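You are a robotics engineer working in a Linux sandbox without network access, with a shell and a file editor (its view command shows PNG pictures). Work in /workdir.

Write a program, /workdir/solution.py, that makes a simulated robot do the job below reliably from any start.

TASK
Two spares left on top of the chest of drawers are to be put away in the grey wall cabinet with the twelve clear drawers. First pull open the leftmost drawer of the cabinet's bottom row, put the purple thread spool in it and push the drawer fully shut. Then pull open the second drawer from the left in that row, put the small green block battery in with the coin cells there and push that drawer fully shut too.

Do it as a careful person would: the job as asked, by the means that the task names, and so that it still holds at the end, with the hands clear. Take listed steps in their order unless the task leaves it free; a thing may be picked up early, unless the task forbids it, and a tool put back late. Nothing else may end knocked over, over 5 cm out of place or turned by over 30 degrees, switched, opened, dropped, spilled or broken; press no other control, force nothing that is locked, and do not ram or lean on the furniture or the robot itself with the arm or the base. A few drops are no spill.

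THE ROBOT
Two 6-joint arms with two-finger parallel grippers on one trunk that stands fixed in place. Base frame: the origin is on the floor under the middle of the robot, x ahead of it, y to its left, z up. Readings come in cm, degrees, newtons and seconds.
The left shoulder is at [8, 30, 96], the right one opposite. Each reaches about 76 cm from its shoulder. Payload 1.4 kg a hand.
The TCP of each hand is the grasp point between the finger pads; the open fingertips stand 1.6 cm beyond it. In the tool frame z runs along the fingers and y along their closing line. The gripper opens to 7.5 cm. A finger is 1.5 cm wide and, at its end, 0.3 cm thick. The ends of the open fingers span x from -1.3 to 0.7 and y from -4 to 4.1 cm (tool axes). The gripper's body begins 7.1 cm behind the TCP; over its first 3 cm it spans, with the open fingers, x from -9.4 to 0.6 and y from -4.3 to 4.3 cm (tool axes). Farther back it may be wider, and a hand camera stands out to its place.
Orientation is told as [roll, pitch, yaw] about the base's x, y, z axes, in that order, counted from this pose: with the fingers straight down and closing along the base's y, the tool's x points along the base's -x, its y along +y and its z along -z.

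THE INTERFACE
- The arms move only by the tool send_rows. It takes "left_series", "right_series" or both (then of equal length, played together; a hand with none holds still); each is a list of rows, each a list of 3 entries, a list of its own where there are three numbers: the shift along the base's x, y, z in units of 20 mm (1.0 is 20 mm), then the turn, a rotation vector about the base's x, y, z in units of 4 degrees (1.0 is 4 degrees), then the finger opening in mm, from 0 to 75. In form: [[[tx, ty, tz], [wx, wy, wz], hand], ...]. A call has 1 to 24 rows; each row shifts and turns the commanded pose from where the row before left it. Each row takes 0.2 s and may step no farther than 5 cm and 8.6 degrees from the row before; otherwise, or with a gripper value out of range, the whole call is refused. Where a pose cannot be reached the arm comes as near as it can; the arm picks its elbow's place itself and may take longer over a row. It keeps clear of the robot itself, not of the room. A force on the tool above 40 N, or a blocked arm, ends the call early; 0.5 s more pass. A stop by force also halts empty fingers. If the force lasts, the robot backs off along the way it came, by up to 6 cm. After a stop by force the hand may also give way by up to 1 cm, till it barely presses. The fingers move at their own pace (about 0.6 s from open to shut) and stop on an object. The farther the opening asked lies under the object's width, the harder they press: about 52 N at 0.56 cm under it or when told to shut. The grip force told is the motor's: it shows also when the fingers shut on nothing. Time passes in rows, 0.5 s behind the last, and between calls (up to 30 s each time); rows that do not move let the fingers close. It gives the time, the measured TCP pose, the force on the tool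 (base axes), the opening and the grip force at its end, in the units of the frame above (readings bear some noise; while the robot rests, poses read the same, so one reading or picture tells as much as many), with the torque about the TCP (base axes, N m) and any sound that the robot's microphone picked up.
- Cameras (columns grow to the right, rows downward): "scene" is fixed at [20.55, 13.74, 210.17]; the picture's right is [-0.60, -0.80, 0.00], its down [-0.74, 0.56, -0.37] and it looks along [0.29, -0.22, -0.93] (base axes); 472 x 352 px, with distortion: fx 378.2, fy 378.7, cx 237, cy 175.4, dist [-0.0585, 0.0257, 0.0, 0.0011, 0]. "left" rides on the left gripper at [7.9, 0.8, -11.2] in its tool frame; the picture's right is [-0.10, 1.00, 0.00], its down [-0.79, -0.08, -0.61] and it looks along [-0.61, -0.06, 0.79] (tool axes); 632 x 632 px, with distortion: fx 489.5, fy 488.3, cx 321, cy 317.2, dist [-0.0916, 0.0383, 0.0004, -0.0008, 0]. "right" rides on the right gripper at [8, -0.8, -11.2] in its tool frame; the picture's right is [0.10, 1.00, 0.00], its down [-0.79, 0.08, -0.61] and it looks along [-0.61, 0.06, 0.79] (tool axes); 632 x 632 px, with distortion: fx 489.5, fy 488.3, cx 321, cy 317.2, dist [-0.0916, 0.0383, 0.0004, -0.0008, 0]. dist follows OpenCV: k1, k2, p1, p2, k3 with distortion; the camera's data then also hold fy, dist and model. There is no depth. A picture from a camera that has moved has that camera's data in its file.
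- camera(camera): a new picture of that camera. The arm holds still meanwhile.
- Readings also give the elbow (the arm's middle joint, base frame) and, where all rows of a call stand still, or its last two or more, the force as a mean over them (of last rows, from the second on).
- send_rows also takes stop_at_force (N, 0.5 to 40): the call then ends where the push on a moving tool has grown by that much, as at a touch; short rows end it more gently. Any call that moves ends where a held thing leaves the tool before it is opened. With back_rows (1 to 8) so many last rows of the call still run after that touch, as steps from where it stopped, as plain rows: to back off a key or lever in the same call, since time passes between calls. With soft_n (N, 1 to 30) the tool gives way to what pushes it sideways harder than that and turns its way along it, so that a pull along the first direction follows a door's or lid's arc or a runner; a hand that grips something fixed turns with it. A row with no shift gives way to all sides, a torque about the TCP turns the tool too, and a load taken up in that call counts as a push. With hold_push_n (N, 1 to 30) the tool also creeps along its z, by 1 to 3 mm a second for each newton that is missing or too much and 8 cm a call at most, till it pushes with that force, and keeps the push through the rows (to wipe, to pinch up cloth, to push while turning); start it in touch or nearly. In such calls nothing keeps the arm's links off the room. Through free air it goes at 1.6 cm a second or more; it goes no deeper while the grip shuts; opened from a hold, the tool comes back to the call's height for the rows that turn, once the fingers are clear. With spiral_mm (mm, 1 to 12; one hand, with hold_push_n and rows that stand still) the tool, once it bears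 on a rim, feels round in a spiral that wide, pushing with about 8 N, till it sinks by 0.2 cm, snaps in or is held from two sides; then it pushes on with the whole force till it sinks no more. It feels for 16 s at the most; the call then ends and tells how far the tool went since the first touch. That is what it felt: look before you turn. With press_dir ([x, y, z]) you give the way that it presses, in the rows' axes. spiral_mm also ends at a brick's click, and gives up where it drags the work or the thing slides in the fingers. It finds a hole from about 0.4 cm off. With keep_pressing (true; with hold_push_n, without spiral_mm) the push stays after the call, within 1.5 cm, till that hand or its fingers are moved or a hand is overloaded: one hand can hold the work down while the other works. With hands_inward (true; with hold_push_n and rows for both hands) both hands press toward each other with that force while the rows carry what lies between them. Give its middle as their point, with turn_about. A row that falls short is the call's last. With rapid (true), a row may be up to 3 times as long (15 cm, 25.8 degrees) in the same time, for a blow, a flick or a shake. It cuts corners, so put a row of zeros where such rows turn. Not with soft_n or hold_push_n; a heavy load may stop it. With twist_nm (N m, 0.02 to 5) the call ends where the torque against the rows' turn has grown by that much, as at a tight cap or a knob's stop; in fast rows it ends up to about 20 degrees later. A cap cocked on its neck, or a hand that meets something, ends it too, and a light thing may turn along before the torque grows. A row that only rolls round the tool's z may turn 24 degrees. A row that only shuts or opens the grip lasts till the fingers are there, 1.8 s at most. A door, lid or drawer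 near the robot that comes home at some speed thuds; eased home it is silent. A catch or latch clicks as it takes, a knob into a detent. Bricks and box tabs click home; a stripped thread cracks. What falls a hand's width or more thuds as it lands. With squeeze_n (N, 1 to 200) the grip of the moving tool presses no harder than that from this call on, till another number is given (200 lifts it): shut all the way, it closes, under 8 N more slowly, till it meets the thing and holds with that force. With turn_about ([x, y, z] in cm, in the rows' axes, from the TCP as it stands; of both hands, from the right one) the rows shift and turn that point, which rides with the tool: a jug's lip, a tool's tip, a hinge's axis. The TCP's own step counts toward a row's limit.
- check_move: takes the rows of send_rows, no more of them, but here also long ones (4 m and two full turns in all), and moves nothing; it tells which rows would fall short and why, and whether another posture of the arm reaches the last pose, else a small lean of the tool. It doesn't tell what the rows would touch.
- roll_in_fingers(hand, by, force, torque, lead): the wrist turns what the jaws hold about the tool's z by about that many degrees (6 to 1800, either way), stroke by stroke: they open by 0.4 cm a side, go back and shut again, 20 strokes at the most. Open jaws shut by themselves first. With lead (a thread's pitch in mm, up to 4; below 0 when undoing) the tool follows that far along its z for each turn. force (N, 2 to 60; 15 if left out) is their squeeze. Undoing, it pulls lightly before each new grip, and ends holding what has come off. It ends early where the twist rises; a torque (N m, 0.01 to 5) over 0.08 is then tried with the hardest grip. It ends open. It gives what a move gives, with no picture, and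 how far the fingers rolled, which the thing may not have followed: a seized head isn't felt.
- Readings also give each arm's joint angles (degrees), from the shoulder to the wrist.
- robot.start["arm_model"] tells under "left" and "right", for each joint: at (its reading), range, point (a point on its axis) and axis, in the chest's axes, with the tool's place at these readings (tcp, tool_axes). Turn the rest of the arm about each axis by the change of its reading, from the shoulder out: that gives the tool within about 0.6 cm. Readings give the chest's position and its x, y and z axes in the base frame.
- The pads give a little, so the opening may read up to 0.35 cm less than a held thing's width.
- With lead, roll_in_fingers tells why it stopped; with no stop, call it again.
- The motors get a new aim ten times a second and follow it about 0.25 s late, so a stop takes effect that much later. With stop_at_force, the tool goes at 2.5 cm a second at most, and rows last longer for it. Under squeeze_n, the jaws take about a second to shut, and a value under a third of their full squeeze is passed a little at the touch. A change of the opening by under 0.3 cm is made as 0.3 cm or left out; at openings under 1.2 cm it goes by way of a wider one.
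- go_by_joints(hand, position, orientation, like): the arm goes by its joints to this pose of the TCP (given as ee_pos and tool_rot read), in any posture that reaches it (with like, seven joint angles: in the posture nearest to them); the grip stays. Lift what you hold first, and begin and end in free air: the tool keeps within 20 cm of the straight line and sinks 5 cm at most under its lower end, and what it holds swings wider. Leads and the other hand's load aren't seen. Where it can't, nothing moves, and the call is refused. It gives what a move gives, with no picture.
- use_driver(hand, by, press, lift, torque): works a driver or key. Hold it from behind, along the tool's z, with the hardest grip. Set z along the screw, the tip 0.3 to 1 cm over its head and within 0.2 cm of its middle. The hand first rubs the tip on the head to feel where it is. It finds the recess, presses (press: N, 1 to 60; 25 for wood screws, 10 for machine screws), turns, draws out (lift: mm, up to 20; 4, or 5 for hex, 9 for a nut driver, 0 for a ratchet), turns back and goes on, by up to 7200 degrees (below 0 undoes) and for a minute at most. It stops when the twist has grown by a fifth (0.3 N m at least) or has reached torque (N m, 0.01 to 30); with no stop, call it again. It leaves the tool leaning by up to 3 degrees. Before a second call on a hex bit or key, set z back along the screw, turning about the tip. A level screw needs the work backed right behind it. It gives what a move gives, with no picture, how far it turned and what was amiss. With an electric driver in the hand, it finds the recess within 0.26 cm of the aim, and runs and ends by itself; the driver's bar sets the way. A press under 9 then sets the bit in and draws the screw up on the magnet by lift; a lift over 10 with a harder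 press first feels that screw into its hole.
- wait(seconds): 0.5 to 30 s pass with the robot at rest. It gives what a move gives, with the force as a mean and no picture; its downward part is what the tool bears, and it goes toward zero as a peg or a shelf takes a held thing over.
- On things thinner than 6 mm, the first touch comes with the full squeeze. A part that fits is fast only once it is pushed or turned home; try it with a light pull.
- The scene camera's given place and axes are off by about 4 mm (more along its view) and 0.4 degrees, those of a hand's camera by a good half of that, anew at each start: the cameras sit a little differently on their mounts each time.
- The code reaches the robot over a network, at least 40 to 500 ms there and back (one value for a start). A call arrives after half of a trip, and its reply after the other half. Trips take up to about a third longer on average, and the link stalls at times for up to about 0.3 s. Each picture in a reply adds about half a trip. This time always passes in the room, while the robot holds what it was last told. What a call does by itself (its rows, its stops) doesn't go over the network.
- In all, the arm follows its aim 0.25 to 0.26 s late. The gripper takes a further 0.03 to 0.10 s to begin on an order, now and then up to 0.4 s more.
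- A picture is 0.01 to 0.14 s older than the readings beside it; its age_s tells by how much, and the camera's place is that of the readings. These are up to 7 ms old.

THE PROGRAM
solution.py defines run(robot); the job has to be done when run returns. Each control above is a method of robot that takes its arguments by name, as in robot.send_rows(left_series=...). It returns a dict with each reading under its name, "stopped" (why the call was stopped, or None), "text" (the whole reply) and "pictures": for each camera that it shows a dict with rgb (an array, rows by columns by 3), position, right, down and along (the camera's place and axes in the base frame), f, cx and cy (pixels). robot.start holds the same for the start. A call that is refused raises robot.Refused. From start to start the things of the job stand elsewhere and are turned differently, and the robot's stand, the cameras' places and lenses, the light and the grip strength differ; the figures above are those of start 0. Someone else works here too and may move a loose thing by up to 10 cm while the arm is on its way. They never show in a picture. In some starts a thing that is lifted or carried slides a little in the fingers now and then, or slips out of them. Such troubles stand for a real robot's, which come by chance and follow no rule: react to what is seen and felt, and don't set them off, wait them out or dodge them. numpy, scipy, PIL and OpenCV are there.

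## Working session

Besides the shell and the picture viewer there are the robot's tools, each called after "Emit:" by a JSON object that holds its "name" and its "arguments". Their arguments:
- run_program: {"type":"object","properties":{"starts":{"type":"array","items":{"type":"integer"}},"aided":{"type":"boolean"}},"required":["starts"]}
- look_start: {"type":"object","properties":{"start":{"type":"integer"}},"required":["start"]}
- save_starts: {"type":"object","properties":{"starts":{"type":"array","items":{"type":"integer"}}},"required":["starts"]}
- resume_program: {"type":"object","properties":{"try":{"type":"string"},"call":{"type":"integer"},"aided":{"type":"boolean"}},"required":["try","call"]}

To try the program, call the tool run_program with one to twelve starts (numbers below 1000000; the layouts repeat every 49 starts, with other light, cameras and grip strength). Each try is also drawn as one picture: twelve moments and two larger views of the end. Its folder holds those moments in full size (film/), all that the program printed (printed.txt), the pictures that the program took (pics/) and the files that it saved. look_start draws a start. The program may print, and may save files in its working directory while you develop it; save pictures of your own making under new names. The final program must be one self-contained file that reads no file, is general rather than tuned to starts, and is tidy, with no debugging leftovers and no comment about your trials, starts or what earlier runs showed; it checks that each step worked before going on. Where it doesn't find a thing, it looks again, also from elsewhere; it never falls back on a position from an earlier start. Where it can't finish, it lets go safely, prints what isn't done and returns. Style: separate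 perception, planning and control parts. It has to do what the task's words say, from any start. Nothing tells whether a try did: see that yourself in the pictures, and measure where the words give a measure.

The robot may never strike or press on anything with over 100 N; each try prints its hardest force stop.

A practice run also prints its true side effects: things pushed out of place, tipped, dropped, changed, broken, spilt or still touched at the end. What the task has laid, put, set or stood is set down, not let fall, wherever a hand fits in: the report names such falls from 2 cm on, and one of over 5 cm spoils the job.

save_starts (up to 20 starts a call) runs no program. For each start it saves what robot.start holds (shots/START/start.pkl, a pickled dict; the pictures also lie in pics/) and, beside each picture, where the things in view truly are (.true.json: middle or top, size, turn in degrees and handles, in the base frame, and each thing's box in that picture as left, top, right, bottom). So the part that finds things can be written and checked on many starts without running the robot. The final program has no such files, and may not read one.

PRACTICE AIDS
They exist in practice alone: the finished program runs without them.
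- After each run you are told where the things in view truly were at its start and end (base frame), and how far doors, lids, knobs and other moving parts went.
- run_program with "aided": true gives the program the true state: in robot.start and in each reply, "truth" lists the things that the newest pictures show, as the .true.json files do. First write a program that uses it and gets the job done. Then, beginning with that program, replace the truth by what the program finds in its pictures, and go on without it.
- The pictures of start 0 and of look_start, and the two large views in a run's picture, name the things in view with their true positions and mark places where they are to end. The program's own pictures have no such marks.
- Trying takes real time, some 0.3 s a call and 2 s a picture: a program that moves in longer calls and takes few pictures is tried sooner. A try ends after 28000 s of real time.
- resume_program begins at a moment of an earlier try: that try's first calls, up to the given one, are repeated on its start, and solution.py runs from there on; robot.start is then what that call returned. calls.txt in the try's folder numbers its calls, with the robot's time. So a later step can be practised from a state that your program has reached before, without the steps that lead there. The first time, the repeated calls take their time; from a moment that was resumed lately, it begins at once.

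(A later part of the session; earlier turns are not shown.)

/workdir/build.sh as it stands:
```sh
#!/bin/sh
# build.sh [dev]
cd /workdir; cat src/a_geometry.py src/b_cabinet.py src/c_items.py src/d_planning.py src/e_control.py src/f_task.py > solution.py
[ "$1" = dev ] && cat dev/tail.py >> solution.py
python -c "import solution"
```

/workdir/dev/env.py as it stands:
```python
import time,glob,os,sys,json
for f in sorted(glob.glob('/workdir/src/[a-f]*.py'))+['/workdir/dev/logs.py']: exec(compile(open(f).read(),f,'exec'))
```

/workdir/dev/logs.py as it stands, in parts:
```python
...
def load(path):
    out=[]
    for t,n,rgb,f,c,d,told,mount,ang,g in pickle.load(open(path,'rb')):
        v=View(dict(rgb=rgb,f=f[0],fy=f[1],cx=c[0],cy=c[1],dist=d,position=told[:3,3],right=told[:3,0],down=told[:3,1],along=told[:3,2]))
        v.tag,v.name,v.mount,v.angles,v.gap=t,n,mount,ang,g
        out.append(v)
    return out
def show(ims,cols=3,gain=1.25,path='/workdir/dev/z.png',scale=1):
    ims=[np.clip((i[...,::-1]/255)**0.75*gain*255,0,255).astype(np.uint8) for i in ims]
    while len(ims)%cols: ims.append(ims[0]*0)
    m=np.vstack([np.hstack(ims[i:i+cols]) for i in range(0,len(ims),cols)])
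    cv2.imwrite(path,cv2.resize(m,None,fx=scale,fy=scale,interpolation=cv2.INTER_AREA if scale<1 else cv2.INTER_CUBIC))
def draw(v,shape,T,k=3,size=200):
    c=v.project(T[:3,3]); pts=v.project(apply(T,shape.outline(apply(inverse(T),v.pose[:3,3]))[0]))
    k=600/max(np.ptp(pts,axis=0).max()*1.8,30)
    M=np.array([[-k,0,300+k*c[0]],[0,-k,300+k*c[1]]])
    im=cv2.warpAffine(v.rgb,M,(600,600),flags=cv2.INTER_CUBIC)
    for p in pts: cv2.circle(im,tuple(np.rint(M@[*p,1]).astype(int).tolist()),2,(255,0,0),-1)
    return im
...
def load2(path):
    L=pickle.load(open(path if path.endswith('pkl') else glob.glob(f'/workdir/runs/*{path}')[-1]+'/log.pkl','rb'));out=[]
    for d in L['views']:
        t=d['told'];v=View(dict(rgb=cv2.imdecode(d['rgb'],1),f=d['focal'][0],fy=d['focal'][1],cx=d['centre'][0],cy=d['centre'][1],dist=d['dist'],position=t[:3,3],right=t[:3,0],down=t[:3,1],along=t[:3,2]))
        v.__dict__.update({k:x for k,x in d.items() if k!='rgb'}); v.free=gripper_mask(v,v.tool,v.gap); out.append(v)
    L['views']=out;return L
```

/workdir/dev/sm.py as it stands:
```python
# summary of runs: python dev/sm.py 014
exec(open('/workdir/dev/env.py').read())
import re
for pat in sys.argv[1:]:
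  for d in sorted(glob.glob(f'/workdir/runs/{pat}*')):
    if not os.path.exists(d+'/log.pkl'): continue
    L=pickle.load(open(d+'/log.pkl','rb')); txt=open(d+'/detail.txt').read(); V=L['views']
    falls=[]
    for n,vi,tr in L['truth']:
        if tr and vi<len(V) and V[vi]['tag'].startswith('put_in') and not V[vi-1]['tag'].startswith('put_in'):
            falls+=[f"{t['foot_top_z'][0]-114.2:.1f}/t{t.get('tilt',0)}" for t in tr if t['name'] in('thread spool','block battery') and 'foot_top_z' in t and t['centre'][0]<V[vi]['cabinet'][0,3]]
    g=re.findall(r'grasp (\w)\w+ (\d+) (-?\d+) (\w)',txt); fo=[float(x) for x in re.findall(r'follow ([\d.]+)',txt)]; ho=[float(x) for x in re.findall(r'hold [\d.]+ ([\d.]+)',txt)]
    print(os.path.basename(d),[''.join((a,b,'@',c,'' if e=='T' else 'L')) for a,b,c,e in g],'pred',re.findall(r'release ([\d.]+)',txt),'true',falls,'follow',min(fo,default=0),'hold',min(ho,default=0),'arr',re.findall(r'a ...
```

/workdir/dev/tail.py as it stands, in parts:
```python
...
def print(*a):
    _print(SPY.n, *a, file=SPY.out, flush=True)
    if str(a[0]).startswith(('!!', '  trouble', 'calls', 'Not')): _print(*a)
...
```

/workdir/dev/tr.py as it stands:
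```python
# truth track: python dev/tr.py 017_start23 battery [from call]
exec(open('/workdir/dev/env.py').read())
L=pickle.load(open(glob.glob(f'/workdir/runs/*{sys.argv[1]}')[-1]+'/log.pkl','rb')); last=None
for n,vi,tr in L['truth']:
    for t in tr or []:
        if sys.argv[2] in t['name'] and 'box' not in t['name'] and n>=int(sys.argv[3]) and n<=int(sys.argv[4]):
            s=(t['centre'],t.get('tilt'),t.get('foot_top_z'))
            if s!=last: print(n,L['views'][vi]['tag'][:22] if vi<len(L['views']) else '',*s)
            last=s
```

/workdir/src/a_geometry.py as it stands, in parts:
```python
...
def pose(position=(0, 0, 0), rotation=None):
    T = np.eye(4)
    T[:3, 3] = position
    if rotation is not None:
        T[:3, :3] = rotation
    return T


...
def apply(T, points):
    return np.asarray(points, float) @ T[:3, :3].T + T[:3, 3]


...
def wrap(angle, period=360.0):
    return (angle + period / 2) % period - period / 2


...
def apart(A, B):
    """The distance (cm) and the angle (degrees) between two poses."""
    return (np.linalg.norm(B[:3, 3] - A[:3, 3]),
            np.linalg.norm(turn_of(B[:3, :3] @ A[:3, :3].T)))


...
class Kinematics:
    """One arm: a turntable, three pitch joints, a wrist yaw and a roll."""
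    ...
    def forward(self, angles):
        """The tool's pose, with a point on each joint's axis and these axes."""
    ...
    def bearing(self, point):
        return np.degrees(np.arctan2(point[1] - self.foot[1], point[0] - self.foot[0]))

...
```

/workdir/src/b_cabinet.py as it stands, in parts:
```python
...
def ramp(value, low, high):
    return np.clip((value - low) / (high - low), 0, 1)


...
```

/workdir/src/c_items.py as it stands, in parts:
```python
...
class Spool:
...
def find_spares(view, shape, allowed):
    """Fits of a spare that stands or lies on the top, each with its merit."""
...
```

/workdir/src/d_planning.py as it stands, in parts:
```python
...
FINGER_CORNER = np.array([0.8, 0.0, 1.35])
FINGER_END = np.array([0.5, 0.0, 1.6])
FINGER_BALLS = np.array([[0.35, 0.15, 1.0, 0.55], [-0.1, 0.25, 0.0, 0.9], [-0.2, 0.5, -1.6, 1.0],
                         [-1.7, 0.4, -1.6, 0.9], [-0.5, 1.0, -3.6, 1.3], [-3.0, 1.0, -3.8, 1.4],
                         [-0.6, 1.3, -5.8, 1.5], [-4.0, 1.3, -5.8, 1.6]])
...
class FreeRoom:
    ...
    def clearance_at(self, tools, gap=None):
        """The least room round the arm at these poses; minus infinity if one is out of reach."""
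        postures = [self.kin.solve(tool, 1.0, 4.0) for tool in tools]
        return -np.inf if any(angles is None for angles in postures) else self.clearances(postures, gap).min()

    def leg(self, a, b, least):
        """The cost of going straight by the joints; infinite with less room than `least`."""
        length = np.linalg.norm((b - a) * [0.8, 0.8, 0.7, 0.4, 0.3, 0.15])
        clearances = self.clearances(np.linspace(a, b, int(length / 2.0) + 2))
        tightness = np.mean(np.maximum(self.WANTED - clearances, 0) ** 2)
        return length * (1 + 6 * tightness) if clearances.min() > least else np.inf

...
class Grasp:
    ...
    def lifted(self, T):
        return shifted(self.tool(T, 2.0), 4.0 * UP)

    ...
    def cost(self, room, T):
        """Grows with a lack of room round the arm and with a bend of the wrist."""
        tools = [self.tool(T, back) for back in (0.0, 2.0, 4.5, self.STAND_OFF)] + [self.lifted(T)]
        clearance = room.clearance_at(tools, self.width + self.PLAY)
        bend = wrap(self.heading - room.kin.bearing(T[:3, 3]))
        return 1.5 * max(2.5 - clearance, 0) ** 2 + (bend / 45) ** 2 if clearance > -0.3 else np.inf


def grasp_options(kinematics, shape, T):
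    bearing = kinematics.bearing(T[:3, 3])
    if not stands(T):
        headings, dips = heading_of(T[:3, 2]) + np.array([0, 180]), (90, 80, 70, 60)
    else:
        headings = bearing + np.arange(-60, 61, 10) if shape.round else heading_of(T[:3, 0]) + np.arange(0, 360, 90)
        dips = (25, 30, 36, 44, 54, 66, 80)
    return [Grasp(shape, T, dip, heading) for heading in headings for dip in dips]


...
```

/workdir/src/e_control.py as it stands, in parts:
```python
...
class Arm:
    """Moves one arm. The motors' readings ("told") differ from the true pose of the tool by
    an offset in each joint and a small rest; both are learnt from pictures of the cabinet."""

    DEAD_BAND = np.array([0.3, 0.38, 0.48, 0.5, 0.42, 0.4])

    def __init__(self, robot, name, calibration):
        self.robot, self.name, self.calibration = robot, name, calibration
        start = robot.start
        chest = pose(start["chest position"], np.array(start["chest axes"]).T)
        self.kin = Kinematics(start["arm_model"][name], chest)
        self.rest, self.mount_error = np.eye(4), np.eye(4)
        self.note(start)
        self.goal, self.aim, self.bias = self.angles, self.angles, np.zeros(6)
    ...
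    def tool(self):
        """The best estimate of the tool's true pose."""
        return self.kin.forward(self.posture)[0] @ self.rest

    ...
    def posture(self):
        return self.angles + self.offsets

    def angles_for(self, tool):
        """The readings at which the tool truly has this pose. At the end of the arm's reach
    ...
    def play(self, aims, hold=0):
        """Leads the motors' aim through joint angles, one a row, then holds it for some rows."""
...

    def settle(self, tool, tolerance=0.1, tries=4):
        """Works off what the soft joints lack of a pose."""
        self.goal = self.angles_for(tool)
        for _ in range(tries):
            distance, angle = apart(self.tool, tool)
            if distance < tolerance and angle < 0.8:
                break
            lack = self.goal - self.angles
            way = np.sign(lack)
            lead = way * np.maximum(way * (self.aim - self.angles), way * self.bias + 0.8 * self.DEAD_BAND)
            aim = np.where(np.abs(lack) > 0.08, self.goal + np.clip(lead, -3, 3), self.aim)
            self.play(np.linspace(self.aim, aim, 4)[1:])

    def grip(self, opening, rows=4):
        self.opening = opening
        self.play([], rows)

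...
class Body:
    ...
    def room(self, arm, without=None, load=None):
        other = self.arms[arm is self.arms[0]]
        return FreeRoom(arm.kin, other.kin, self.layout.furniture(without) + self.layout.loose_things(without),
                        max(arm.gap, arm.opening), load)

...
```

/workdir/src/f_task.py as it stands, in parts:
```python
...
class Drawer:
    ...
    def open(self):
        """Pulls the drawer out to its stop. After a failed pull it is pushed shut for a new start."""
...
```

View /workdir/dev/z.png

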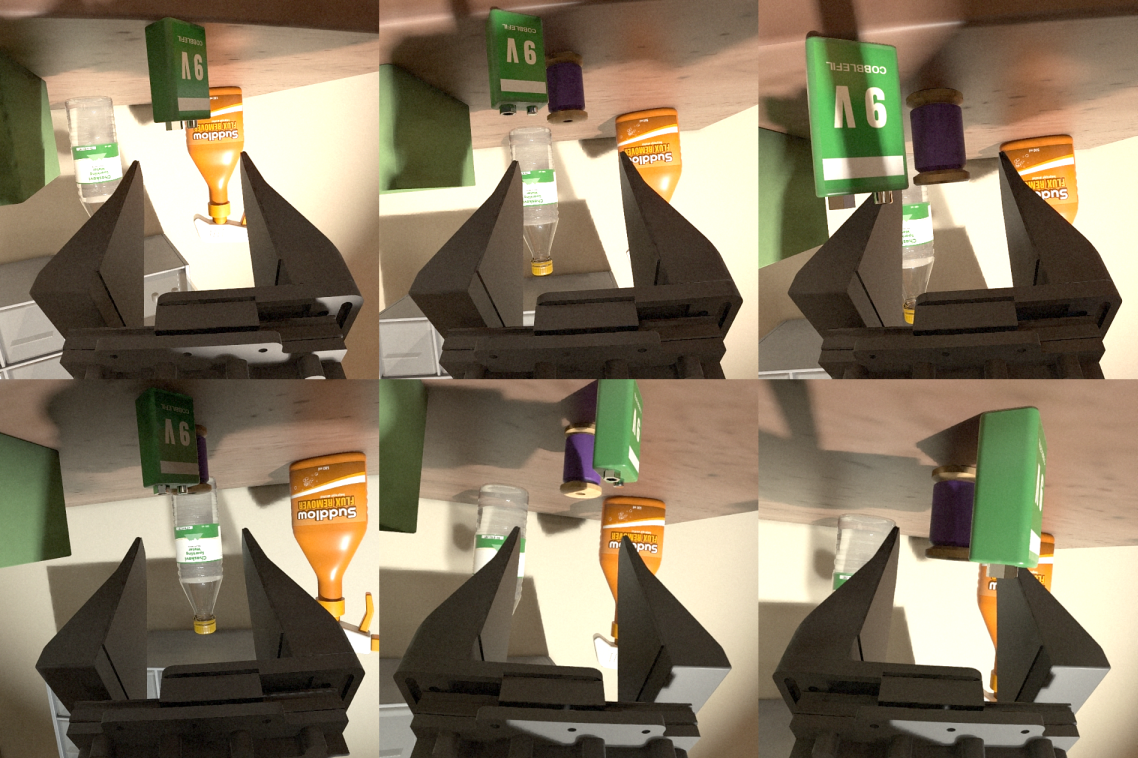

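```bash
cd /workdir; grep -h "lack" runs/01[4-7]*/detail.txt | awk '{$1="";print}' | sed 's/\[ /[/g' | awk '{print $5,$6,$7,$8,$9,$10}' | tr '\n' ';' | fold -w 200; echo; cat > dev/mv.py <<'E'
exec(open('/workdir/dev/env.py').read())
L=load2(sys.argv[1])
for m in L['moves']:
    if int(sys.argv[2])<=m['call']<=int(sys.argv[3]):
        a=m['aims'][-1] if len(m['aims']) else m['angles']
        print(m['call'],m['tag'][:18],len(m['aims']),'q',m['angles'].round(1),'aim-q',(a-m['angles']).round(1),'F',m['force'],m['tool'][:3,3])
V=[v for v in L['views'] if int(sys.argv[2])<=v.call<=int(sys.argv[3])]
show([v.rgb for v in V[-3:]],scale=0.6)
E
python dev/mv.py 017_start21 128 142
```

```text
0.13 -0. 0.05] [3.3 -1.6 1.7];-0.18 -0.07 0.17] [5.9 3.4 4.5];-0.02 -0.07 -0.02] [-1. 1. -1.5];0.01 0.19 0.12] [3.5 1.3 2.5];-0. -0.04 -0.04] [2.2 -2.9 2.8];-0.04 0.03 0.13] [3.6 4. 5.1];-0.35 0.14 0.
29] [2.1 -1.5 3.4];0.13 0.13 0.29] [3.4 -1.7 1.7];0.11 0.06 0.04] [1.5 0.2 1.2];-0.2 -0.09 0.18] [-0.6 1.2 -2.2];0.25 -0.07 0.26] [5.7 -3.6 6.4];-0.11 -0.12 0.09] [4.2 -3.5 3.4];0.28 -0.32 -0.38] [-4.
1 2.5 -4.7];0.11 -0.01 -0.06] [0.1 -1.1 0.1];-0.07 -0.11 -0.03] [0.1 -0.1 1.5];0.07 0.04 0.1 ] [-5. 3.3;0.08 -0.02 0.03] [-7.5 3.6 -7.7];-0.1 -0.05 0.07] [5.7 4.7 4.;-0.14 0.12 -0.05] [-6.2 3.8 -6.4];
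-0.04 -0.04 0.51] [1.2 -1.5 1.1];-0.28 -0.09 0.37] [8. -4.8 7.5];0.19 0.08 -0.08] [6.3 -2.8 6.7];-0.3 -0.11 0.28] [-0.1 -1. 0.3];0.08 0. -0.1 ] [1.8 -2.3;-0.24 0.14 0.14] [-0.1 1.4 -0.1];0.09 0.09 -0.
08] [4. -2.6 4.7];0.02 -0.08 0.06] [-0.8 -0.2 0.7];-0.33 0.04 0.3 ] [3.1 -1.9;-0.01 0. 0.02] [3.5 -1.7 3.7];0.05 -0.05 -0.06] [-6.8 5. -7.3];-0.01 -0.04 0.06] [-9.5 -5.4 -9.8];-0.14 0.03 0.03] [6.2 -3
.9 5.3];0.04 0.08 -0.04] [-2.4 -0.5 -2.1];-0.1 0.04 0.21] [1.5 -0.6 -0.7];-0.11 0.34 0.24] [0.5 0.8 -1.1];-0.19 0. 0.28] [-0.5 0.6 -2.2];0.49 -0.36 -1.26] [-3.4 2.9 -3.2];-0.34 0.07 0.16] [6.2 -4.3 5.
9];0.03 -0.07 0.11] [2.6 3. 2.6];0.01 0.14 0.03] [4.1 -2.4 4.1];-0.21 -0.02 0.26] [0.1 0.8 0.5];0.05 -0.07 0.04] [-10.7 4.4 -10.5];-0.08 -0.14 0.22] [5.4 2.6 4.1];0.07 0.08 0.09] [-7.3 -4.8 -8.5];-0.1
8 -0.1 0.39] [5.9 2.2 2.7];-0.11 -0.05 0.18] [1.3 -0.8 1.;-0.15 -0.02 -0.27] [-7.9 -4. -8.1];-0.09 0.1 0.1 ] [-5.5 3.9;-0.02 -0.03 0.03] [-9.8 7.5 -9.1];
128 swing<travel<carry 22 q [ 44.7   3.5  75.4  13.6 126.1  -0.1] aim-q [-0.2  0.   0.1 -1.4 -0.5 -0.1] F [-4.4  2.2 -5. ] [ 46.4    4.07 127.97]
131 swing<line<put_in< 15 q [ 34.4  33.6  33.   25.8 115.6   0.3] aim-q [-0.1 -0.   0.2 -0.4 -0.3  0.1] F [-8.   4.3 -8.3] [ 58.58   2.54 128.07]
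134 settle<put_in<stow 3 q [ 34.9  33.6  33.8  24.9 116.4   0.2] aim-q [ 0.2 -1.8  2.7 -2.   0.   0.1] F [10.  -4.8  7.3] [ 58.71   2.32 127.88]
135 settle<put_in<stow 3 q [ 34.9  32.6  35.9  24.2 115.9   0.5] aim-q [ 0.2 -2.2  2.6 -2.5 -0.   0.3] F [ 3.  -1.6  1.3] [ 58.54   2.22 127.62]
136 swing<line<put_in< 12 q [ 33.5  38.2  28.4  38.2 114.1   6. ] aim-q [ 0.  -1.2  2.5 -2.   0.   0.4] F [-8.6  4.3 -7.5] [ 59.08   2.51 122.16]
137 settle<put_in<stow 3 q [ 33.8  37.2  31.2  35.5 114.5   5.6] aim-q [ 0.3 -1.6  2.4 -1.2  0.4  0.1] F [ 6.  -4.   3.5] [ 59.16   2.24 122.2 ]
138 settle<put_in<stow 3 q [ 33.8  36.3  29.1  37.7 114.7   6. ] aim-q [ 0.3 -1.3  1.9 -1.6  0.3  0.2] F [-3.4  2.9 -3.2] [ 58.37   2.81 123.75]
140 grip<put_in<stow<c 0 q [ 33.8  36.3  28.2  38.1 114.7   6.2] aim-q [0. 0. 0. 0. 0. 0.] F [-1.7  2.1 -2.2] [ 58.22   2.9  124.3 ]
142 swing<line<put_in< 15 q [ 43.5   7.9  67.   30.6 123.8   8.6] aim-q [ 0.3 -1.2  1.5 -0.9  0.5  0.5] F [ 1.5 -1.3  0.7] [ 46.48   3.71 124.71]
```

View /workdir/dev/z.png

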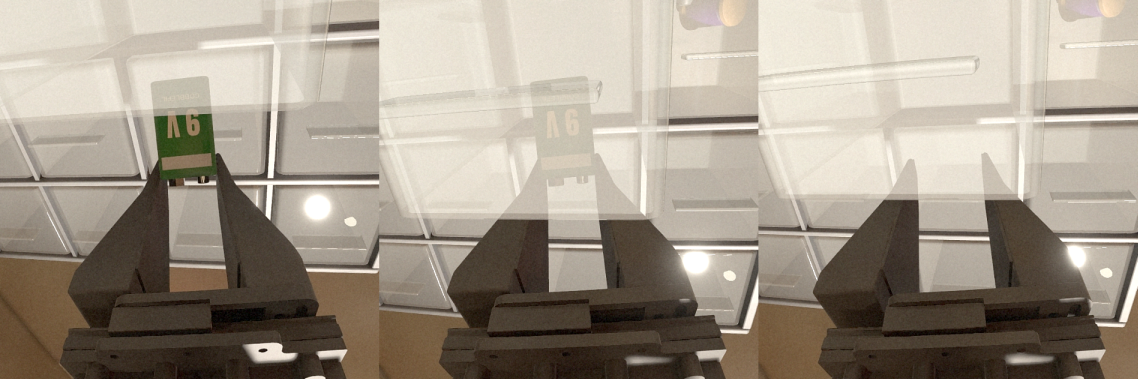

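```bash
cd /workdir; cat > dev/off.py <<'E'
exec(open('/workdir/dev/env.py').read())
for d in sorted(glob.glob(f'/workdir/runs/{sys.argv[1]}*')):
    L=pickle.load(open(d+'/log.pkl','rb')); st=L['start']; chest=pose(st['chest position'],np.array(st['chest axes']).T)
    for name in ('left',):
        kin=Kinematics(st['arm_model'][name],chest); A=[];b=[]
        for m in L['moves']:
            if m['name']!=name or len(m['aims'])<3 or any(k in m['tag'] for k in('pull','push','press','settle')) or m['stop']: continue
            aim=m['aims'][-1]; q=m['angles']; T,P,X=kin.forward(aim)
            J=np.column_stack([np.append(x,np.radians(np.cross(x,T[:3,3]-p))) for x,p in zip(X,P)]); Ji=np.linalg.inv(J)
            s=np.clip((aim-m['aims'][max(-6,-len(m['aims']))])/1.0,-1,1)
            A.append(np.hstack([Ji[:,:3]@T[:3,:3],Ji[:,3:],np.diag(s),np.eye(6)[:,1:3]])); b.append(aim-q)
        A=np.vstack(A);b=np.concatenate(b)
        x=np.linalg.lstsq(A,b,rcond=None)[0]; x0=np.linalg.lstsq(A[:,6:],b,rcond=None)[0]
        print(os.path.basename(d),st[name+'_ee_pos'],st[name+'_tool_rot'],'rot',x[:3],'shift',x[3:6],'db',x[6:12],'sag',x[12:],'rms',np.std(b-A@x).round(2),np.std(b-A[:,6:]@x0).round(2))
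E
python dev/off.py 017
```

```text
017_start11 [39.71, 30.22, 88.6] [0.3, -0.1, -0.1] rot [ 0.05 -0.05  0.  ] shift [ 0.   -0.06  0.09] db [0.15 0.53 0.58 0.54 0.29 0.32] sag [-0.01 -0.08] rms 0.24 0.29
017_start21 [39.69, 30.09, 88.59] [-0.3, 0.0, 0.1] rot [-0.09 -0.12 -0.03] shift [-0.04  0.03 -0.05] db [0.17 0.45 0.53 0.55 0.33 0.3 ] sag [ 0.08 -0.05] rms 0.33 0.41
017_start22 [39.8, 29.92, 88.49] [-0.3, -0.3, -0.3] rot [-0.05 -0.07  0.02] shift [-0.01  0.02 -0.02] db [0.34 0.56 0.6  0.53 0.32 0.37] sag [ 0.21 -0.25] rms 0.35 0.37
017_start23 [39.65, 29.73, 88.48] [-0.4, 0.1, -0.6] rot [ 0.01 -0.05 -0.01] shift [ 0.09 -0.05 -0.04] db [0.29 0.45 0.45 0.5  0.28 0.42] sag [-0.01 -0.11] rms 0.25 0.28
017_start24 [39.88, 30.29, 88.39] [0.4, -0.5, 0.0] rot [-0.05 -0.08 -0.05] shift [0.09 0.06 0.15] db [0.28 0.51 0.48 0.5  0.4  0.26] sag [-0.09  0.15] rms 0.27 0.36
017_start25 [39.29, 29.94, 89.13] [-0.4, 1.0, -0.3] rot [-0.05 -0.06  0.02] shift [-0.03 -0.03 -0.02] db [0.16 0.37 0.47 0.56 0.31 0.36] sag [ 0.31 -0.28] rms 0.25 0.27
017_start26 [39.79, 29.78, 88.63] [-0.3, -0.3, -0.6] rot [ 0.03 -0.15 -0.07] shift [ 0.02 -0.02  0.09] db [0.25 0.58 0.48 0.48 0.27 0.31] sag [-0.09  0.22] rms 0.28 0.3
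017_start27 [39.44, 30.12, 88.74] [-0.3, 0.7, 0.1] rot [ 0.01 -0.19 -0.  ] shift [ 0.12 -0.05  0.11] db [0.28 0.4  0.45 0.39 0.25 0.35] sag [-0.25  0.28] rms 0.34 0.39
```

```bash
cd /workdir; cat > dev/off2.py <<'E'
exec(open('/workdir/dev/env.py').read())
R=[]
for d in sorted(glob.glob('/workdir/runs/01[4-7]*')):
    L=pickle.load(open(d+'/log.pkl','rb'))
    st=L['start']; kin=Kinematics(st['arm_model']['left'],pose(st['chest position'],np.array(st['chest axes']).T))
    for m in L['moves']:
        if len(m['aims'])>=3 and 'put_in' in m['tag'] and m['tag'].startswith('swing<line') and m['aims'][-1][2]<45:
            a=m['aims'][-1]; R.append((a[2],*(a-m['angles'])[1:4],(a-m['aims'][-4])[2],d[-2:]))
print(kin.crook,kin.upper,kin.fore)
R.sort(); 
for r in R[::3]: print('%.1f  aim-q %5.1f %5.1f %5.1f  moved %5.1f %s'%r)
E
python dev/off2.py
```

```text
13.75894877546569 26.399183699501013 25.218491231633994
23.9  aim-q   0.0  -0.5   0.2  moved -16.6 10
24.5  aim-q  -1.8   2.9  -2.6  moved  -3.2 t8
25.8  aim-q  -0.4   0.8  -1.1  moved -11.0 t8
26.6  aim-q   0.0   0.6  -0.3  moved  -2.8 t7
27.0  aim-q   1.0  -1.6   0.9  moved -15.6 26
27.7  aim-q   1.8  -3.4   1.5  moved -17.1 t5
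28.0  aim-q   1.7  -3.3   2.0  moved -13.8 24
28.2  aim-q   1.8  -2.7   0.9  moved -15.9 27
28.5  aim-q   0.9  -1.4   1.2  moved -14.2 20
28.7  aim-q   0.2   0.1  -0.2  moved  -2.6 16
28.8  aim-q   0.3  -0.2   0.6  moved -11.5 19
28.9  aim-q  -0.3   0.4  -0.4  moved  -3.0 23
29.2  aim-q   1.1  -1.8   0.6  moved -13.7 t3
29.5  aim-q   0.3  -0.3   0.4  moved -13.5 t1
29.6  aim-q   1.3  -2.6   1.1  moved -13.5 18
30.0  aim-q   0.9  -2.2   1.5  moved  -2.4 27
30.1  aim-q   1.6  -3.0   1.3  moved -14.9 12
30.2  aim-q   0.8  -1.0   0.6  moved  -9.5 35
30.4  aim-q   0.8  -1.1   0.6  moved -13.3 t7
30.7  aim-q   0.3  -0.5  -0.5  moved -14.0 16
31.2  aim-q   0.6  -0.2   0.3  moved  -2.7 21
31.3  aim-q  -0.2   1.1  -0.3  moved -13.3 t9
31.4  aim-q   0.8  -1.1   0.8  moved  -0.9 26
31.7  aim-q   1.0  -1.7   0.6  moved  -1.9 18
32.1  aim-q   1.3  -1.7   1.4  moved   0.5 17
32.3  aim-q   0.6  -1.4   0.7  moved  -0.3 35
32.7  aim-q   0.2   0.7  -1.0  moved -13.0 22
32.8  aim-q   0.3   0.3  -0.3  moved   2.3 t3
33.3  aim-q  -0.0   0.2  -0.4  moved -13.1 21
34.1  aim-q   0.7  -1.2   0.0  moved  -1.6 27
34.7  aim-q  -1.0   1.0  -0.6  moved   5.0 16
34.9  aim-q  -0.6   0.3  -0.2  moved   2.5 17
37.3  aim-q  -0.0   0.7   0.1  moved  -3.3 t9
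```

```bash
cd /workdir; python - <<'E'
p='src/e_control.py'; s=open(p).read()
s=s.replace('''    DEAD_BAND = np.array([0.3, 0.38, 0.48, 0.5, 0.42, 0.4])
''','''    DEAD_BAND = np.array([0.3, 0.42, 0.48, 0.5, 0.38, 0.38])
    BENDING = np.array([0.0, -0.5, 1.0, -0.5, 0.0, 0.0])
''')
a=s.index('    def settle('); b=s.index('    def grip(')
s=s[:a]+'''    def present_bias(self):
        """The bias in this posture. When the arm is nearly straight, a millimetre of reach is
        some degrees of its bend, so the elbow's trail beyond its friction counts as bias too."""
        trail = self.aim - self.angles - self.bias
        excess = trail - np.clip(trail, -self.DEAD_BAND, self.DEAD_BAND)
        return self.bias + self.BENDING * excess[2] * ramp(self.angles[2], 55, 40)

    def settle(self, tool, tolerance=0.1, tries=4):
        """Works off what the soft joints lack of a pose."""
        self.goal, bias = self.angles_for(tool), self.present_bias()
        for _ in range(tries):
            distance, angle = apart(self.tool, tool)
            if distance < tolerance and angle < 0.8:
                break
            lack = self.goal - self.angles
            way = np.sign(lack)
            lead = way * np.maximum(way * (self.aim - self.angles), way * bias + 0.8 * self.DEAD_BAND)
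            aim = np.where(np.abs(lack) > 0.08, self.goal + np.clip(lead, bias - 3, bias + 3), self.aim)
            self.play(np.linspace(self.aim, aim, 4)[1:])

'''+s[b:]
open(p,'w').write(s)
p='src/d_planning.py'; s=open(p).read()
s=s.replace('''    def leg(self, a, b, least):''','''    def sight(self, tools, point):
        """The least room round the lines from the hand's camera, at these poses, to a point."""
        eyes = np.array([apply(tool, CAMERA * [1, self.kin.side, 1]) for tool in tools])
        return min(solid.distance(np.linspace(eyes, point, 24)).min() for solid in self.solids)

    def leg(self, a, b, least):''')
s=s.replace('''FINGER_END = np.array([0.5, 0.0, 1.6])
''','''FINGER_END = np.array([0.5, 0.0, 1.6])
CAMERA = np.array([8.0, 0.8, -11.2])
''')
a=s.index('        """Grows with a lack of room round the arm and with'); b=s.index('def grasp_options')
s=s[:a]+'''        """Grows with a lack of room round the arm, a hindered view and a bend of the wrist."""
        tools = [self.tool(T, back) for back in (0.0, 2.0, 4.5, self.STAND_OFF)]
        clearance = room.clearance_at(tools + [self.lifted(T)], self.width + self.PLAY)
        if clearance < -0.3:
            return np.inf
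        hindrance = max(1.2 - room.sight(tools, T[:3, 3]), 0)
        bend = wrap(self.heading - room.kin.bearing(T[:3, 3]))
        return 1.5 * max(2.5 - clearance, 0) ** 2 + 1.2 * hindrance ** 2 + (bend / 45) ** 2


'''+s[b:]
open(p,'w').write(s)
E
./build.sh dev
```

```text
(no output)
```

Emit:
{"name": "run_program", "arguments": {"starts": [21,25,28,29,30,31], "aided": true}}

```text
start 21: the program ran to its end; ended at 223 s after 135 calls; force stops 0; side effects: none; picture: runs/018_start21/film.png
truly, at the start (base frame, cm): bottom left parts cabinet drawer middle [72.3, 11.6, 117.0], slid to 0.0 (shut 0.0, open 12.5); thread spool middle [42.1, 11.0, 88.1], turned 100.0 degrees; bottom second parts cabinet drawer middle [72.3, 1.9, 117.0], slid to 0.0 (shut 0.0, open 12.5); block battery middle [36.8, 8.7, 88.4], turned -117.0 degrees; steel parts dish middle [53.8, -27.1, 88.1], turned -90.0 degrees; flux remover bottle middle [60.8, 22.0, 97.2], turned -70.0 degrees; used battery box middle [45.8, -6.1, 90.0], turned -84.0 degrees; top chest drawer middle [51.4, -3.0, 69.1], slid to 0.0 (shut 0.0, open 34.3); water bottle middle [65.8, 5.0, 96.6], turned -90.0 degrees; socket block switch middle [44.5, 65.5, 78.8], slid to 0.0 (shut 0.0, open 1.2); lid middle [65.8, 5.0, 107.0], turned -90.0 degrees; measuring jug middle [63.0, 67.0, 82.2], turned 30.0 degrees; bottom right parts cabinet drawer middle [72.3, -17.5, 117.0], slid to 0.0 (shut 0.0, open 12.5)
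truly, at the end (base frame, cm): bottom left parts cabinet drawer middle [72.3, 11.6, 117.0], slid to 0.03 (shut 0.0, open 12.5); thread spool middle [73.6, 12.0, 115.6], turned 87.0 degrees; bottom second parts cabinet drawer middle [72.3, 1.9, 117.0], slid to -0.0 (shut 0.0, open 12.5); block battery middle [71.7, 2.0, 116.6], turned -105.0 degrees; bottom second parts cabinet drawer inside top [72.5, 1.9, 114.2], turned -90.0 degrees; steel parts dish middle [53.8, -27.1, 88.1], turned -90.0 degrees; used battery box middle [45.8, -6.1, 90.0], turned -84.0 degrees; flux remover bottle middle [60.8, 22.0, 97.2], turned -70.0 degrees
truly, parts that move: bottom left parts cabinet drawer slides from 0 (shut) to 125 (open) mm: 0 at the start, 0 to 124.8 on the way, 0.3 at the end; bottom second parts cabinet drawer slides from 0 (shut) to 125 (open) mm: 0 at the start, 0 to 124.8 on the way, -0 at the end; top chest drawer slides from 0 (shut) to 343 (open) mm: 0 at the start, 0 to 0 on the way, 0 at the end; socket block switch slides from 0 (shut) to 12 (open) mm: 0 at the start, 0 to 0 on the way, 0 at the end; bottom right parts cabinet drawer slides from 0 (shut) to 125 (open) mm: 0 at the start, 0 to 0 on the way, 0 at the end; bottom third parts cabinet drawer slides from 0 (shut) to 125 (open) mm: 0 at the start, 0 to 0 on the way, 0 at the end; middle right parts cabinet drawer slides from 0 (shut) to 125 (open) mm: 0 at the start, 0 to 0 on the way, 0 at the end; flux remover bottle trigger turns from 0 (shut) to 20 (open) degrees: -0 at the start, -0 to -0 on the way, -0 at the end
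calls 135 robot time 222.8 cpu 16.2

start 25: the program ran to its end; ended at 240 s after 142 calls; force stops 0; side effects: none; picture: runs/018_start25/film.png
truly, at the start (base frame, cm): bottom left parts cabinet drawer middle [72.3, 1.6, 117.0], slid to 0.0 (shut 0.0, open 12.5); thread spool middle [45.7, -1.8, 88.1], turned 129.0 degrees; bottom second parts cabinet drawer middle [72.3, -8.1, 117.0], slid to 0.0 (shut 0.0, open 12.5); block battery middle [40.4, -1.9, 88.4], turned -137.0 degrees; steel parts dish middle [48.8, -40.1, 88.1], turned -88.0 degrees; used battery box middle [40.8, -19.0, 90.0], turned -84.0 degrees; flux remover bottle middle [60.8, 12.0, 97.2], turned -70.0 degrees; flux remover bottle trigger middle [59.8, 14.9, 104.0], turned to -0.0 degrees (shut 0.0, open 20.0); measuring jug middle [63.0, 57.0, 82.2], turned 30.0 degrees; top chest drawer middle [51.4, -13.0, 69.1], slid to 0.0 (shut 0.0, open 34.3); water bottle middle [65.8, -5.0, 96.6], turned -90.0 degrees
truly, at the end (base frame, cm): bottom left parts cabinet drawer middle [72.3, 1.6, 117.0], slid to 0.01 (shut 0.0, open 12.5); thread spool middle [75.4, 2.8, 115.6], turned -113.0 degrees; bottom left parts cabinet drawer inside top [72.4, 1.6, 114.2], turned -90.0 degrees; bottom second parts cabinet drawer middle [72.3, -8.1, 117.0], slid to -0.0 (shut 0.0, open 12.5); block battery middle [69.3, -10.5, 115.0], turned 91.0 degrees; bottom second parts cabinet drawer inside top [72.5, -8.1, 114.2], turned -90.0 degrees; used battery box middle [40.8, -19.0, 90.0], turned -84.0 degrees; steel parts dish middle [48.8, -40.1, 88.1], turned -88.0 degrees; flux remover bottle trigger middle [59.8, 14.9, 104.0], turned to -0.0 degrees (shut 0.0, open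 20.0); flux remover bottle middle [60.8, 12.0, 97.2], turned -70.0 degrees
truly, parts that move: bottom left parts cabinet drawer slides from 0 (shut) to 125 (open) mm: 0 at the start, 0 to 124.8 on the way, 0.1 at the end; bottom second parts cabinet drawer slides from 0 (shut) to 125 (open) mm: 0 at the start, 0 to 124.8 on the way, -0 at the end; flux remover bottle trigger turns from 0 (shut) to 20 (open) degrees: -0 at the start, -0 to -0 on the way, -0 at the end; top chest drawer slides from 0 (shut) to 343 (open) mm: 0 at the start, 0 to 0 on the way, 0 at the end; bottom right parts cabinet drawer slides from 0 (shut) to 125 (open) mm: 0 at the start, 0 to 0 on the way, 0 at the end; middle left parts cabinet drawer slides from 0 (shut) to 125 (open) mm: 0 at the start, 0 to 0 on the way, 0 at the end; bottom third parts cabinet drawer slides from 0 (shut) to 125 (open) mm: 0 at the start, 0 to 0 on the way, 0 at the end; middle third parts cabinet drawer slides from 0 (shut) to 125 (open) mm: 0 at the start, 0 to 0 on the way, 0 at the end
calls 142 robot time 239.7 cpu 15.4

start 28: the program ran to its end; ended at 265 s after 139 calls; force stops 0; side effects: none; picture: runs/018_start28/film.png
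truly, at the start (base frame, cm): bottom left parts cabinet drawer middle [72.3, 6.5, 117.0], slid to 0.0 (shut 0.0, open 12.5); thread spool middle [49.2, 19.6, 88.1], turned -99.0 degrees; bottom second parts cabinet drawer middle [72.3, -3.2, 117.0], slid to 0.0 (shut 0.0, open 12.5); block battery middle [47.9, 3.0, 88.4], turned 1.0 degrees; used battery box middle [41.2, -14.0, 90.0], turned -84.0 degrees; steel parts dish middle [49.2, -35.0, 88.1], turned -90.0 degrees; flux remover bottle middle [60.8, 17.0, 97.2], turned -70.0 degrees; top chest drawer middle [51.4, -8.0, 69.1], slid to 0.0 (shut 0.0, open 34.3); measuring jug middle [63.0, 62.0, 82.2], turned 30.0 degrees; water bottle middle [65.8, 0.0, 96.6], turned -90.0 degrees; ultrasonic bath lid middle [19.8, 66.0, 85.1], turned to -0.0 degrees (shut 0.0, open 105.0); ultrasonic bath cord middle [33.7, 70.0, 76.6]; ultrasonic bath middle [18.0, 66.0, 79.8], turned -90.0 degrees; lid middle [65.8, 0.0, 107.0], turned -90.0 degrees
truly, at the end (base frame, cm): bottom left parts cabinet drawer middle [72.3, 6.5, 117.0], slid to -0.0 (shut 0.0, open 12.5); thread spool middle [69.5, 6.5, 115.6], turned -94.0 degrees; bottom left parts cabinet drawer inside top [72.5, 6.5, 114.2], turned -90.0 degrees; bottom second parts cabinet drawer middle [72.3, -3.2, 117.0], slid to -0.0 (shut 0.0, open 12.5); block battery middle [77.3, -3.1, 115.5], turned -180.0 degrees; used battery box middle [41.2, -14.0, 90.0], turned -84.0 degrees; steel parts dish middle [49.2, -35.0, 88.1], turned -90.0 degrees; ultrasonic bath lid middle [19.8, 66.0, 85.1], turned to -0.0 degrees (shut 0.0, open 105.0); flux remover bottle middle [60.8, 17.0, 97.2], turned -70.0 degrees
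truly, parts that move: bottom left parts cabinet drawer slides from 0 (shut) to 125 (open) mm: 0 at the start, 0 to 124.8 on the way, -0 at the end; bottom second parts cabinet drawer slides from 0 (shut) to 125 (open) mm: 0 at the start, 0 to 124.8 on the way, -0 at the end; top chest drawer slides from 0 (shut) to 343 (open) mm: 0 at the start, 0 to 0 on the way, 0 at the end; ultrasonic bath lid turns from 0 (shut) to 105 (open) degrees: -0 at the start, -0 to -0 on the way, -0 at the end; bottom right parts cabinet drawer slides from 0 (shut) to 125 (open) mm: 0 at the start, 0 to 0 on the way, 0 at the end; flux remover bottle trigger turns from 0 (shut) to 20 (open) degrees: -0 at the start, -0 to -0 on the way, -0 at the end; middle left parts cabinet drawer slides from 0 (shut) to 125 (open) mm: 0 at the start, 0 to 0 on the way, 0 at the end; middle second parts cabinet drawer slides from 0 (shut) to 125 (open) mm: 0 at the start, 0 to 0 on the way, 0 at the end
calls 139 robot time 265.3 cpu 13.8

start 29: the program ran to its end; ended at 271 s after 165 calls; force stops 0; side effects: none; picture: runs/018_start29/film.png
truly, at the start (base frame, cm): bottom left parts cabinet drawer middle [72.3, 11.6, 117.0], slid to 0.0 (shut 0.0, open 12.5); thread spool middle [47.9, 7.2, 88.1], turned 147.0 degrees; bottom second parts cabinet drawer middle [72.3, 1.9, 117.0], slid to 0.0 (shut 0.0, open 12.5); block battery middle [37.3, 7.1, 88.4], turned 33.0 degrees; steel parts dish middle [48.9, -30.0, 88.1], turned -90.0 degrees; used battery box middle [40.9, -9.0, 90.0], turned -84.0 degrees; flux remover bottle middle [60.8, 22.0, 97.2], turned -70.0 degrees; water bottle middle [65.8, 5.0, 96.6], turned -90.0 degrees; top chest drawer middle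 [51.4, -3.0, 69.1], slid to 0.0 (shut 0.0, open 34.3); lid middle [65.8, 5.0, 107.0], turned -90.0 degrees; measuring jug middle [63.0, 67.0, 82.2], turned 30.0 degrees
truly, at the end (base frame, cm): bottom left parts cabinet drawer middle [72.3, 11.6, 117.0], slid to -0.0 (shut 0.0, open 12.5); thread spool middle [71.1, 11.9, 115.6], turned 69.0 degrees; bottom second parts cabinet drawer middle [72.3, 1.9, 117.0], slid to -0.0 (shut 0.0, open 12.5); block battery middle [74.2, 4.4, 115.0], turned 97.0 degrees; bottom second parts cabinet drawer inside top [72.5, 1.9, 114.2], turned -90.0 degrees; steel parts dish middle [48.9, -30.0, 88.1], turned -90.0 degrees; used battery box middle [40.9, -9.0, 90.0], turned -84.0 degrees; flux remover bottle middle [60.8, 22.0, 97.2], turned -70.0 degrees
truly, parts that move: bottom left parts cabinet drawer slides from 0 (shut) to 125 (open) mm: 0 at the start, 0 to 124.8 on the way, -0 at the end; bottom second parts cabinet drawer slides from 0 (shut) to 125 (open) mm: 0 at the start, 0 to 124.8 on the way, -0 at the end; top chest drawer slides from 0 (shut) to 343 (open) mm: 0 at the start, 0 to 0 on the way, 0 at the end; flux remover bottle trigger turns from 0 (shut) to 20 (open) degrees: -0 at the start, -0 to -0 on the way, -0 at the end; middle left parts cabinet drawer slides from 0 (shut) to 125 (open) mm: 0 at the start, 0 to 0 on the way, 0 at the end; middle second parts cabinet drawer slides from 0 (shut) to 125 (open) mm: 0 at the start, 0 to 0 on the way, 0 at the end; bottom third parts cabinet drawer slides from 0 (shut) to 125 (open) mm: 0 at the start, 0 to 0 on the way, 0 at the end; middle third parts cabinet drawer slides from 0 (shut) to 125 (open) mm: 0 at the start, 0 to 0 on the way, 0 at the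 end
!! call 115 ['stopped in row 7 (left hand): the held thing left the tool; the commanded pose is now the measured one']
  trouble: the left arm was stopped (stopped in row 7 (left hand): the held thing left the tool; the commanded pose is now the measured one)
!! arrived 0
calls 165 robot time 270.7 cpu 16.5

start 30: the program ran to its end; ended at 317 s after 153 calls; force stops 0; side effects: none; picture: runs/018_start30/film.png
truly, at the start (base frame, cm): bottom left parts cabinet drawer middle [72.3, 1.6, 117.0], slid to 0.0 (shut 0.0, open 12.5); thread spool middle [57.4, 0.0, 88.1], turned -33.0 degrees; bottom second parts cabinet drawer middle [72.3, -8.1, 117.0], slid to 0.0 (shut 0.0, open 12.5); block battery middle [45.5, -1.6, 88.4], turned -40.0 degrees; used battery box middle [49.0, -19.0, 90.0], turned -84.0 degrees; steel parts dish middle [57.0, -40.0, 88.1], turned -90.0 degrees; flux remover bottle middle [60.8, 12.0, 97.2], turned -70.0 degrees; flux remover bottle trigger middle [59.8, 14.9, 104.0], turned to -0.0 degrees (shut 0.0, open 20.0); top chest drawer middle [51.4, -13.0, 69.1], slid to 0.0 (shut 0.0, open 34.3); measuring jug middle [63.0, 57.0, 82.2], turned 30.0 degrees; water bottle middle [65.8, -5.0, 96.6], turned -90.0 degrees
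truly, at the end (base frame, cm): bottom left parts cabinet drawer middle [72.3, 1.6, 117.0], slid to -0.0 (shut 0.0, open 12.5); thread spool middle [70.8, 2.8, 115.6], turned -114.0 degrees; bottom left parts cabinet drawer inside top [72.5, 1.6, 114.2], turned -90.0 degrees; bottom second parts cabinet drawer middle [72.3, -8.1, 117.0], slid to 0.0 (shut 0.0, open 12.5); block battery middle [71.2, -9.1, 115.4], turned -88.0 degrees; used battery box middle [49.0, -19.0, 90.0], turned -84.0 degrees; flux remover bottle trigger middle [59.8, 14.9, 104.0], turned to -0.0 degrees (shut 0.0, open 20.0); steel parts dish middle [57.0, -40.0, 88.1], turned -90.0 degrees; flux remover bottle middle [60.8, 12.0, 97.2], turned -70.0 degrees
truly, parts that move: bottom left parts cabinet drawer slides from 0 (shut) to 125 (open) mm: 0 at the start, 0 to 124.8 on the way, -0 at the end; bottom second parts cabinet drawer slides from 0 (shut) to 125 (open) mm: 0 at the start, 0 to 124.8 on the way, 0 at the end; flux remover bottle trigger turns from 0 (shut) to 20 (open) degrees: -0 at the start, -0 to -0 on the way, -0 at the end; top chest drawer slides from 0 (shut) to 343 (open) mm: 0 at the start, 0 to 0 on the way, 0 at the end; middle left parts cabinet drawer slides from 0 (shut) to 125 (open) mm: 0 at the start, 0 to 0 on the way, 0 at the end; middle second parts cabinet drawer slides from 0 (shut) to 125 (open) mm: 0 at the start, 0 to 0 on the way, 0 at the end; bottom third parts cabinet drawer slides from 0 (shut) to 125 (open) mm: 0 at the start, 0 to 0 on the way, 0 at the end; top left parts cabinet drawer slides from 0 (shut) to 125 (open) mm: 0 at the start, 0 to 0 on the way, 0 at the end
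  trouble: the thread spool is not where it was seen
calls 153 robot time 317.0 cpu 17.8

start 31: the program ran to its end; ended at 221 s after 139 calls; force stops 0; side effects: none; picture: runs/018_start31/film.png
truly, at the start (base frame, cm): bottom left parts cabinet drawer middle [72.3, 1.6, 117.0], slid to 0.0 (shut 0.0, open 12.5); thread spool middle [38.0, 6.7, 88.1], turned 1.0 degrees; bottom second parts cabinet drawer middle [72.3, -8.1, 117.0], slid to 0.0 (shut 0.0, open 12.5); block battery middle [46.6, -3.7, 88.4], turned -30.0 degrees; steel parts dish middle [49.2, -40.0, 88.1], turned -90.0 degrees; used battery box middle [41.2, -19.0, 90.0], turned -84.0 degrees; flux remover bottle middle [60.8, 12.0, 97.2], turned -70.0 degrees; flux remover bottle trigger middle [59.8, 14.9, 104.0], turned to -0.0 degrees (shut 0.0, open 20.0); measuring jug middle [63.0, 57.0, 82.2], turned 30.0 degrees; top chest drawer middle [51.4, -13.0, 69.1], slid to 0.0 (shut 0.0, open 34.3); water bottle middle [65.8, -5.0, 96.6], turned -90.0 degrees
truly, at the end (base frame, cm): bottom left parts cabinet drawer middle [72.3, 1.6, 117.0], slid to 0.01 (shut 0.0, open 12.5); thread spool middle [72.9, 1.2, 115.6], turned -112.0 degrees; bottom left parts cabinet drawer inside top [72.4, 1.6, 114.2], turned -90.0 degrees; bottom second parts cabinet drawer middle [72.3, -8.1, 117.0], slid to -0.0 (shut 0.0, open 12.5); block battery middle [69.1, -10.5, 115.0], turned -88.0 degrees; used battery box middle [41.2, -19.0, 90.0], turned -84.0 degrees; steel parts dish middle [49.2, -40.0, 88.1], turned -90.0 degrees; flux remover bottle trigger middle [59.8, 14.9, 104.0], turned to -0.0 degrees (shut 0.0, open 20.0); flux remover bottle middle [60.8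, 12.0, 97.2], turned -70.0 degrees
truly, parts that move: bottom left parts cabinet drawer slides from 0 (shut) to 125 (open) mm: 0 at the start, 0 to 124.8 on the way, 0.1 at the end; bottom second parts cabinet drawer slides from 0 (shut) to 125 (open) mm: 0 at the start, 0 to 124.8 on the way, -0 at the end; flux remover bottle trigger turns from 0 (shut) to 20 (open) degrees: -0 at the start, -0 to -0 on the way, -0 at the end; top chest drawer slides from 0 (shut) to 343 (open) mm: 0 at the start, 0 to 0 on the way, 0 at the end; bottom right parts cabinet drawer slides from 0 (shut) to 125 (open) mm: 0 at the start, 0 to 0 on the way, 0 at the end; middle left parts cabinet drawer slides from 0 (shut) to 125 (open) mm: 0 at the start, 0 to 0 on the way, 0 at the end; bottom third parts cabinet drawer slides from 0 (shut) to 125 (open) mm: 0 at the start, 0 to 0 on the way, 0 at the end; middle second parts cabinet drawer slides from 0 (shut) to 125 (open) mm: 0 at the start, 0 to 0 on the way, 0 at the end
calls 139 robot time 220.5 cpu 14.5
```

```bash
cd /workdir; python dev/sm.py 018; sed -n '/^10[0-9] grasp/,$p' runs/018_start29/detail.txt | cut -c1-110 | head -24; python dev/tr.py 018_start29 battery 100 135; echo; head -n 8 runs/018_start30/detail.txt; python dev/tr.py 018_start30 spool 0 70; grep -h "lack" runs/018*/detail.txt | sed 's/.*lack \[//; s/\].*//' | awk '{printf "%s %s %s; ", $4,$5,$6}'
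```

```text
018_start21 ['l36@3', 'l30@-27'] pred ['3.38', '3.38'] true ['3.4/t13', '-28.2/t0', '3.5/t18'] follow 0.77 hold 0.61 arr ['450', '951'] shut ['0.18 T', '0.28 T'] F 14
018_start25 ['l44@-29', 'r36@42'] pred ['3.98', '2.16'] true ['3.7/t26', '-28.2/t0', '2.5/t17'] follow 0.79 hold 0.85 arr ['563', '340'] shut ['0.08 T', '0.03 T'] F 13
018_start28 ['l25@-15', 'r25@1'] pred ['4.03', '2.94'] true ['3.7/t3', '-28.2/t0', '2.8/t10'] follow 0.74 hold 0.84 arr ['510', '245'] shut ['0.37 T', '-0.39 T'] F 16
018_start29 ['l25@-27', 'l25@-55', 'l70@-9L'] pred ['3.83', '4.04'] true ['4.0/t2', '-28.2/t0', '3.6/t154'] follow 0.74 hold 0.1 arr ['607', '0', '312'] shut ['0.18 T', '0.24 T'] F 16
018_start30 ['r25@31', 'l25@-20', 'r30@44'] pred ['4.07', '2.59'] true ['3.7/t5', '-28.2/t0', '2.5/t12'] follow 0.31 hold 0.83 arr ['673', '365'] shut ['0.27 T', '0.12 T'] F 17
018_start31 ['l25@-35', 'r25@-23'] pred ['3.96', '2.56'] true ['4.0/t9', '-28.2/t0', '2.5/t10'] follow 0.84 hold 0.63 arr ['415', '338'] shut ['0.32 T', '0.05 T'] F 15
101 follow<close_in<fetch< [37.3, 7.1, 88.4] 0 [86.0, 90.8]
113 check_hold<fetch<stow< [36.2, 8.8, 92.8] 1 [90.4, 95.2]
118 sight_cabinet<front<st [37.4, 8.9, 86.9] 90 [86.0, 87.7]

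46 grasp right 25 31 True 7.5 7.4
49   follow 0.31 [57.05  1.87 87.44]
51   trouble: the thread spool is not where it was seen
54 grasp left 25 -20 True 6.7 8.2
56   follow 0.81 [57.57  0.65 88.27]
58   follow 0.86 [57.22  0.81 88.25]
63   follow 0.83 [57.04  0.58 88.38]
63   error [ 0.07 -0.02  0.41]
4 lookout<find_bearings< [57.4, 0.0, 88.1] 0 [86.0, 90.3]
70 check_hold<fetch<stow< [55.6, 0.5, 92.4] 1 [90.2, 94.5]
0.01 0.05 -0.06; -0.09 -0.01 -0.04; 0.05 0.12 0.14; 0.22 0.24 -0.29; -0.12 -0.02 0.24; 0.19 -0.07 -0.12; 0.03 -0.08 -0.04; -0.04 0.03 0.04; -0.29 0.33 0.23; 0.11 0.02 0.04; -0.03 -0.04 -0.14; -0.34 -0.05 0.18; 
```

```bash
cd /workdir; cat > dev/p7.py <<'E'
exec(open('/workdir/dev/env.py').read())
V=load2('018_start30')['views']; i=[k for k,v in enumerate(V) if v.tag.startswith('follow')][0]
T=pose([57.4,0,88.15]); 
for v in V[i-1:i+2]:
    F=sorted(find_spares(v,Spool(),lambda e,p:True),key=lambda f:-f[0])[:1]; print(v.tag[:12],v.name,[(round(m,2),T[:3,3]) for m,T in F])
show([V[i-1].rgb,V[i].rgb,draw(V[i],Spool(),T)[:600,:600].repeat(1,0)[np.linspace(0,599,632).astype(int)][:,np.linspace(0,599,632).astype(int)]],scale=0.55)
E
python dev/p7.py
```

```text
overlook<con left [(np.float64(1.45), array([57.74,  0.61, 87.44]))]
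follow<close right [(np.float64(1.78), array([57.06,  1.87, 88.57]))]
overlook<con left [(np.float64(1.41), array([57.52,  0.38, 87.47]))]
```

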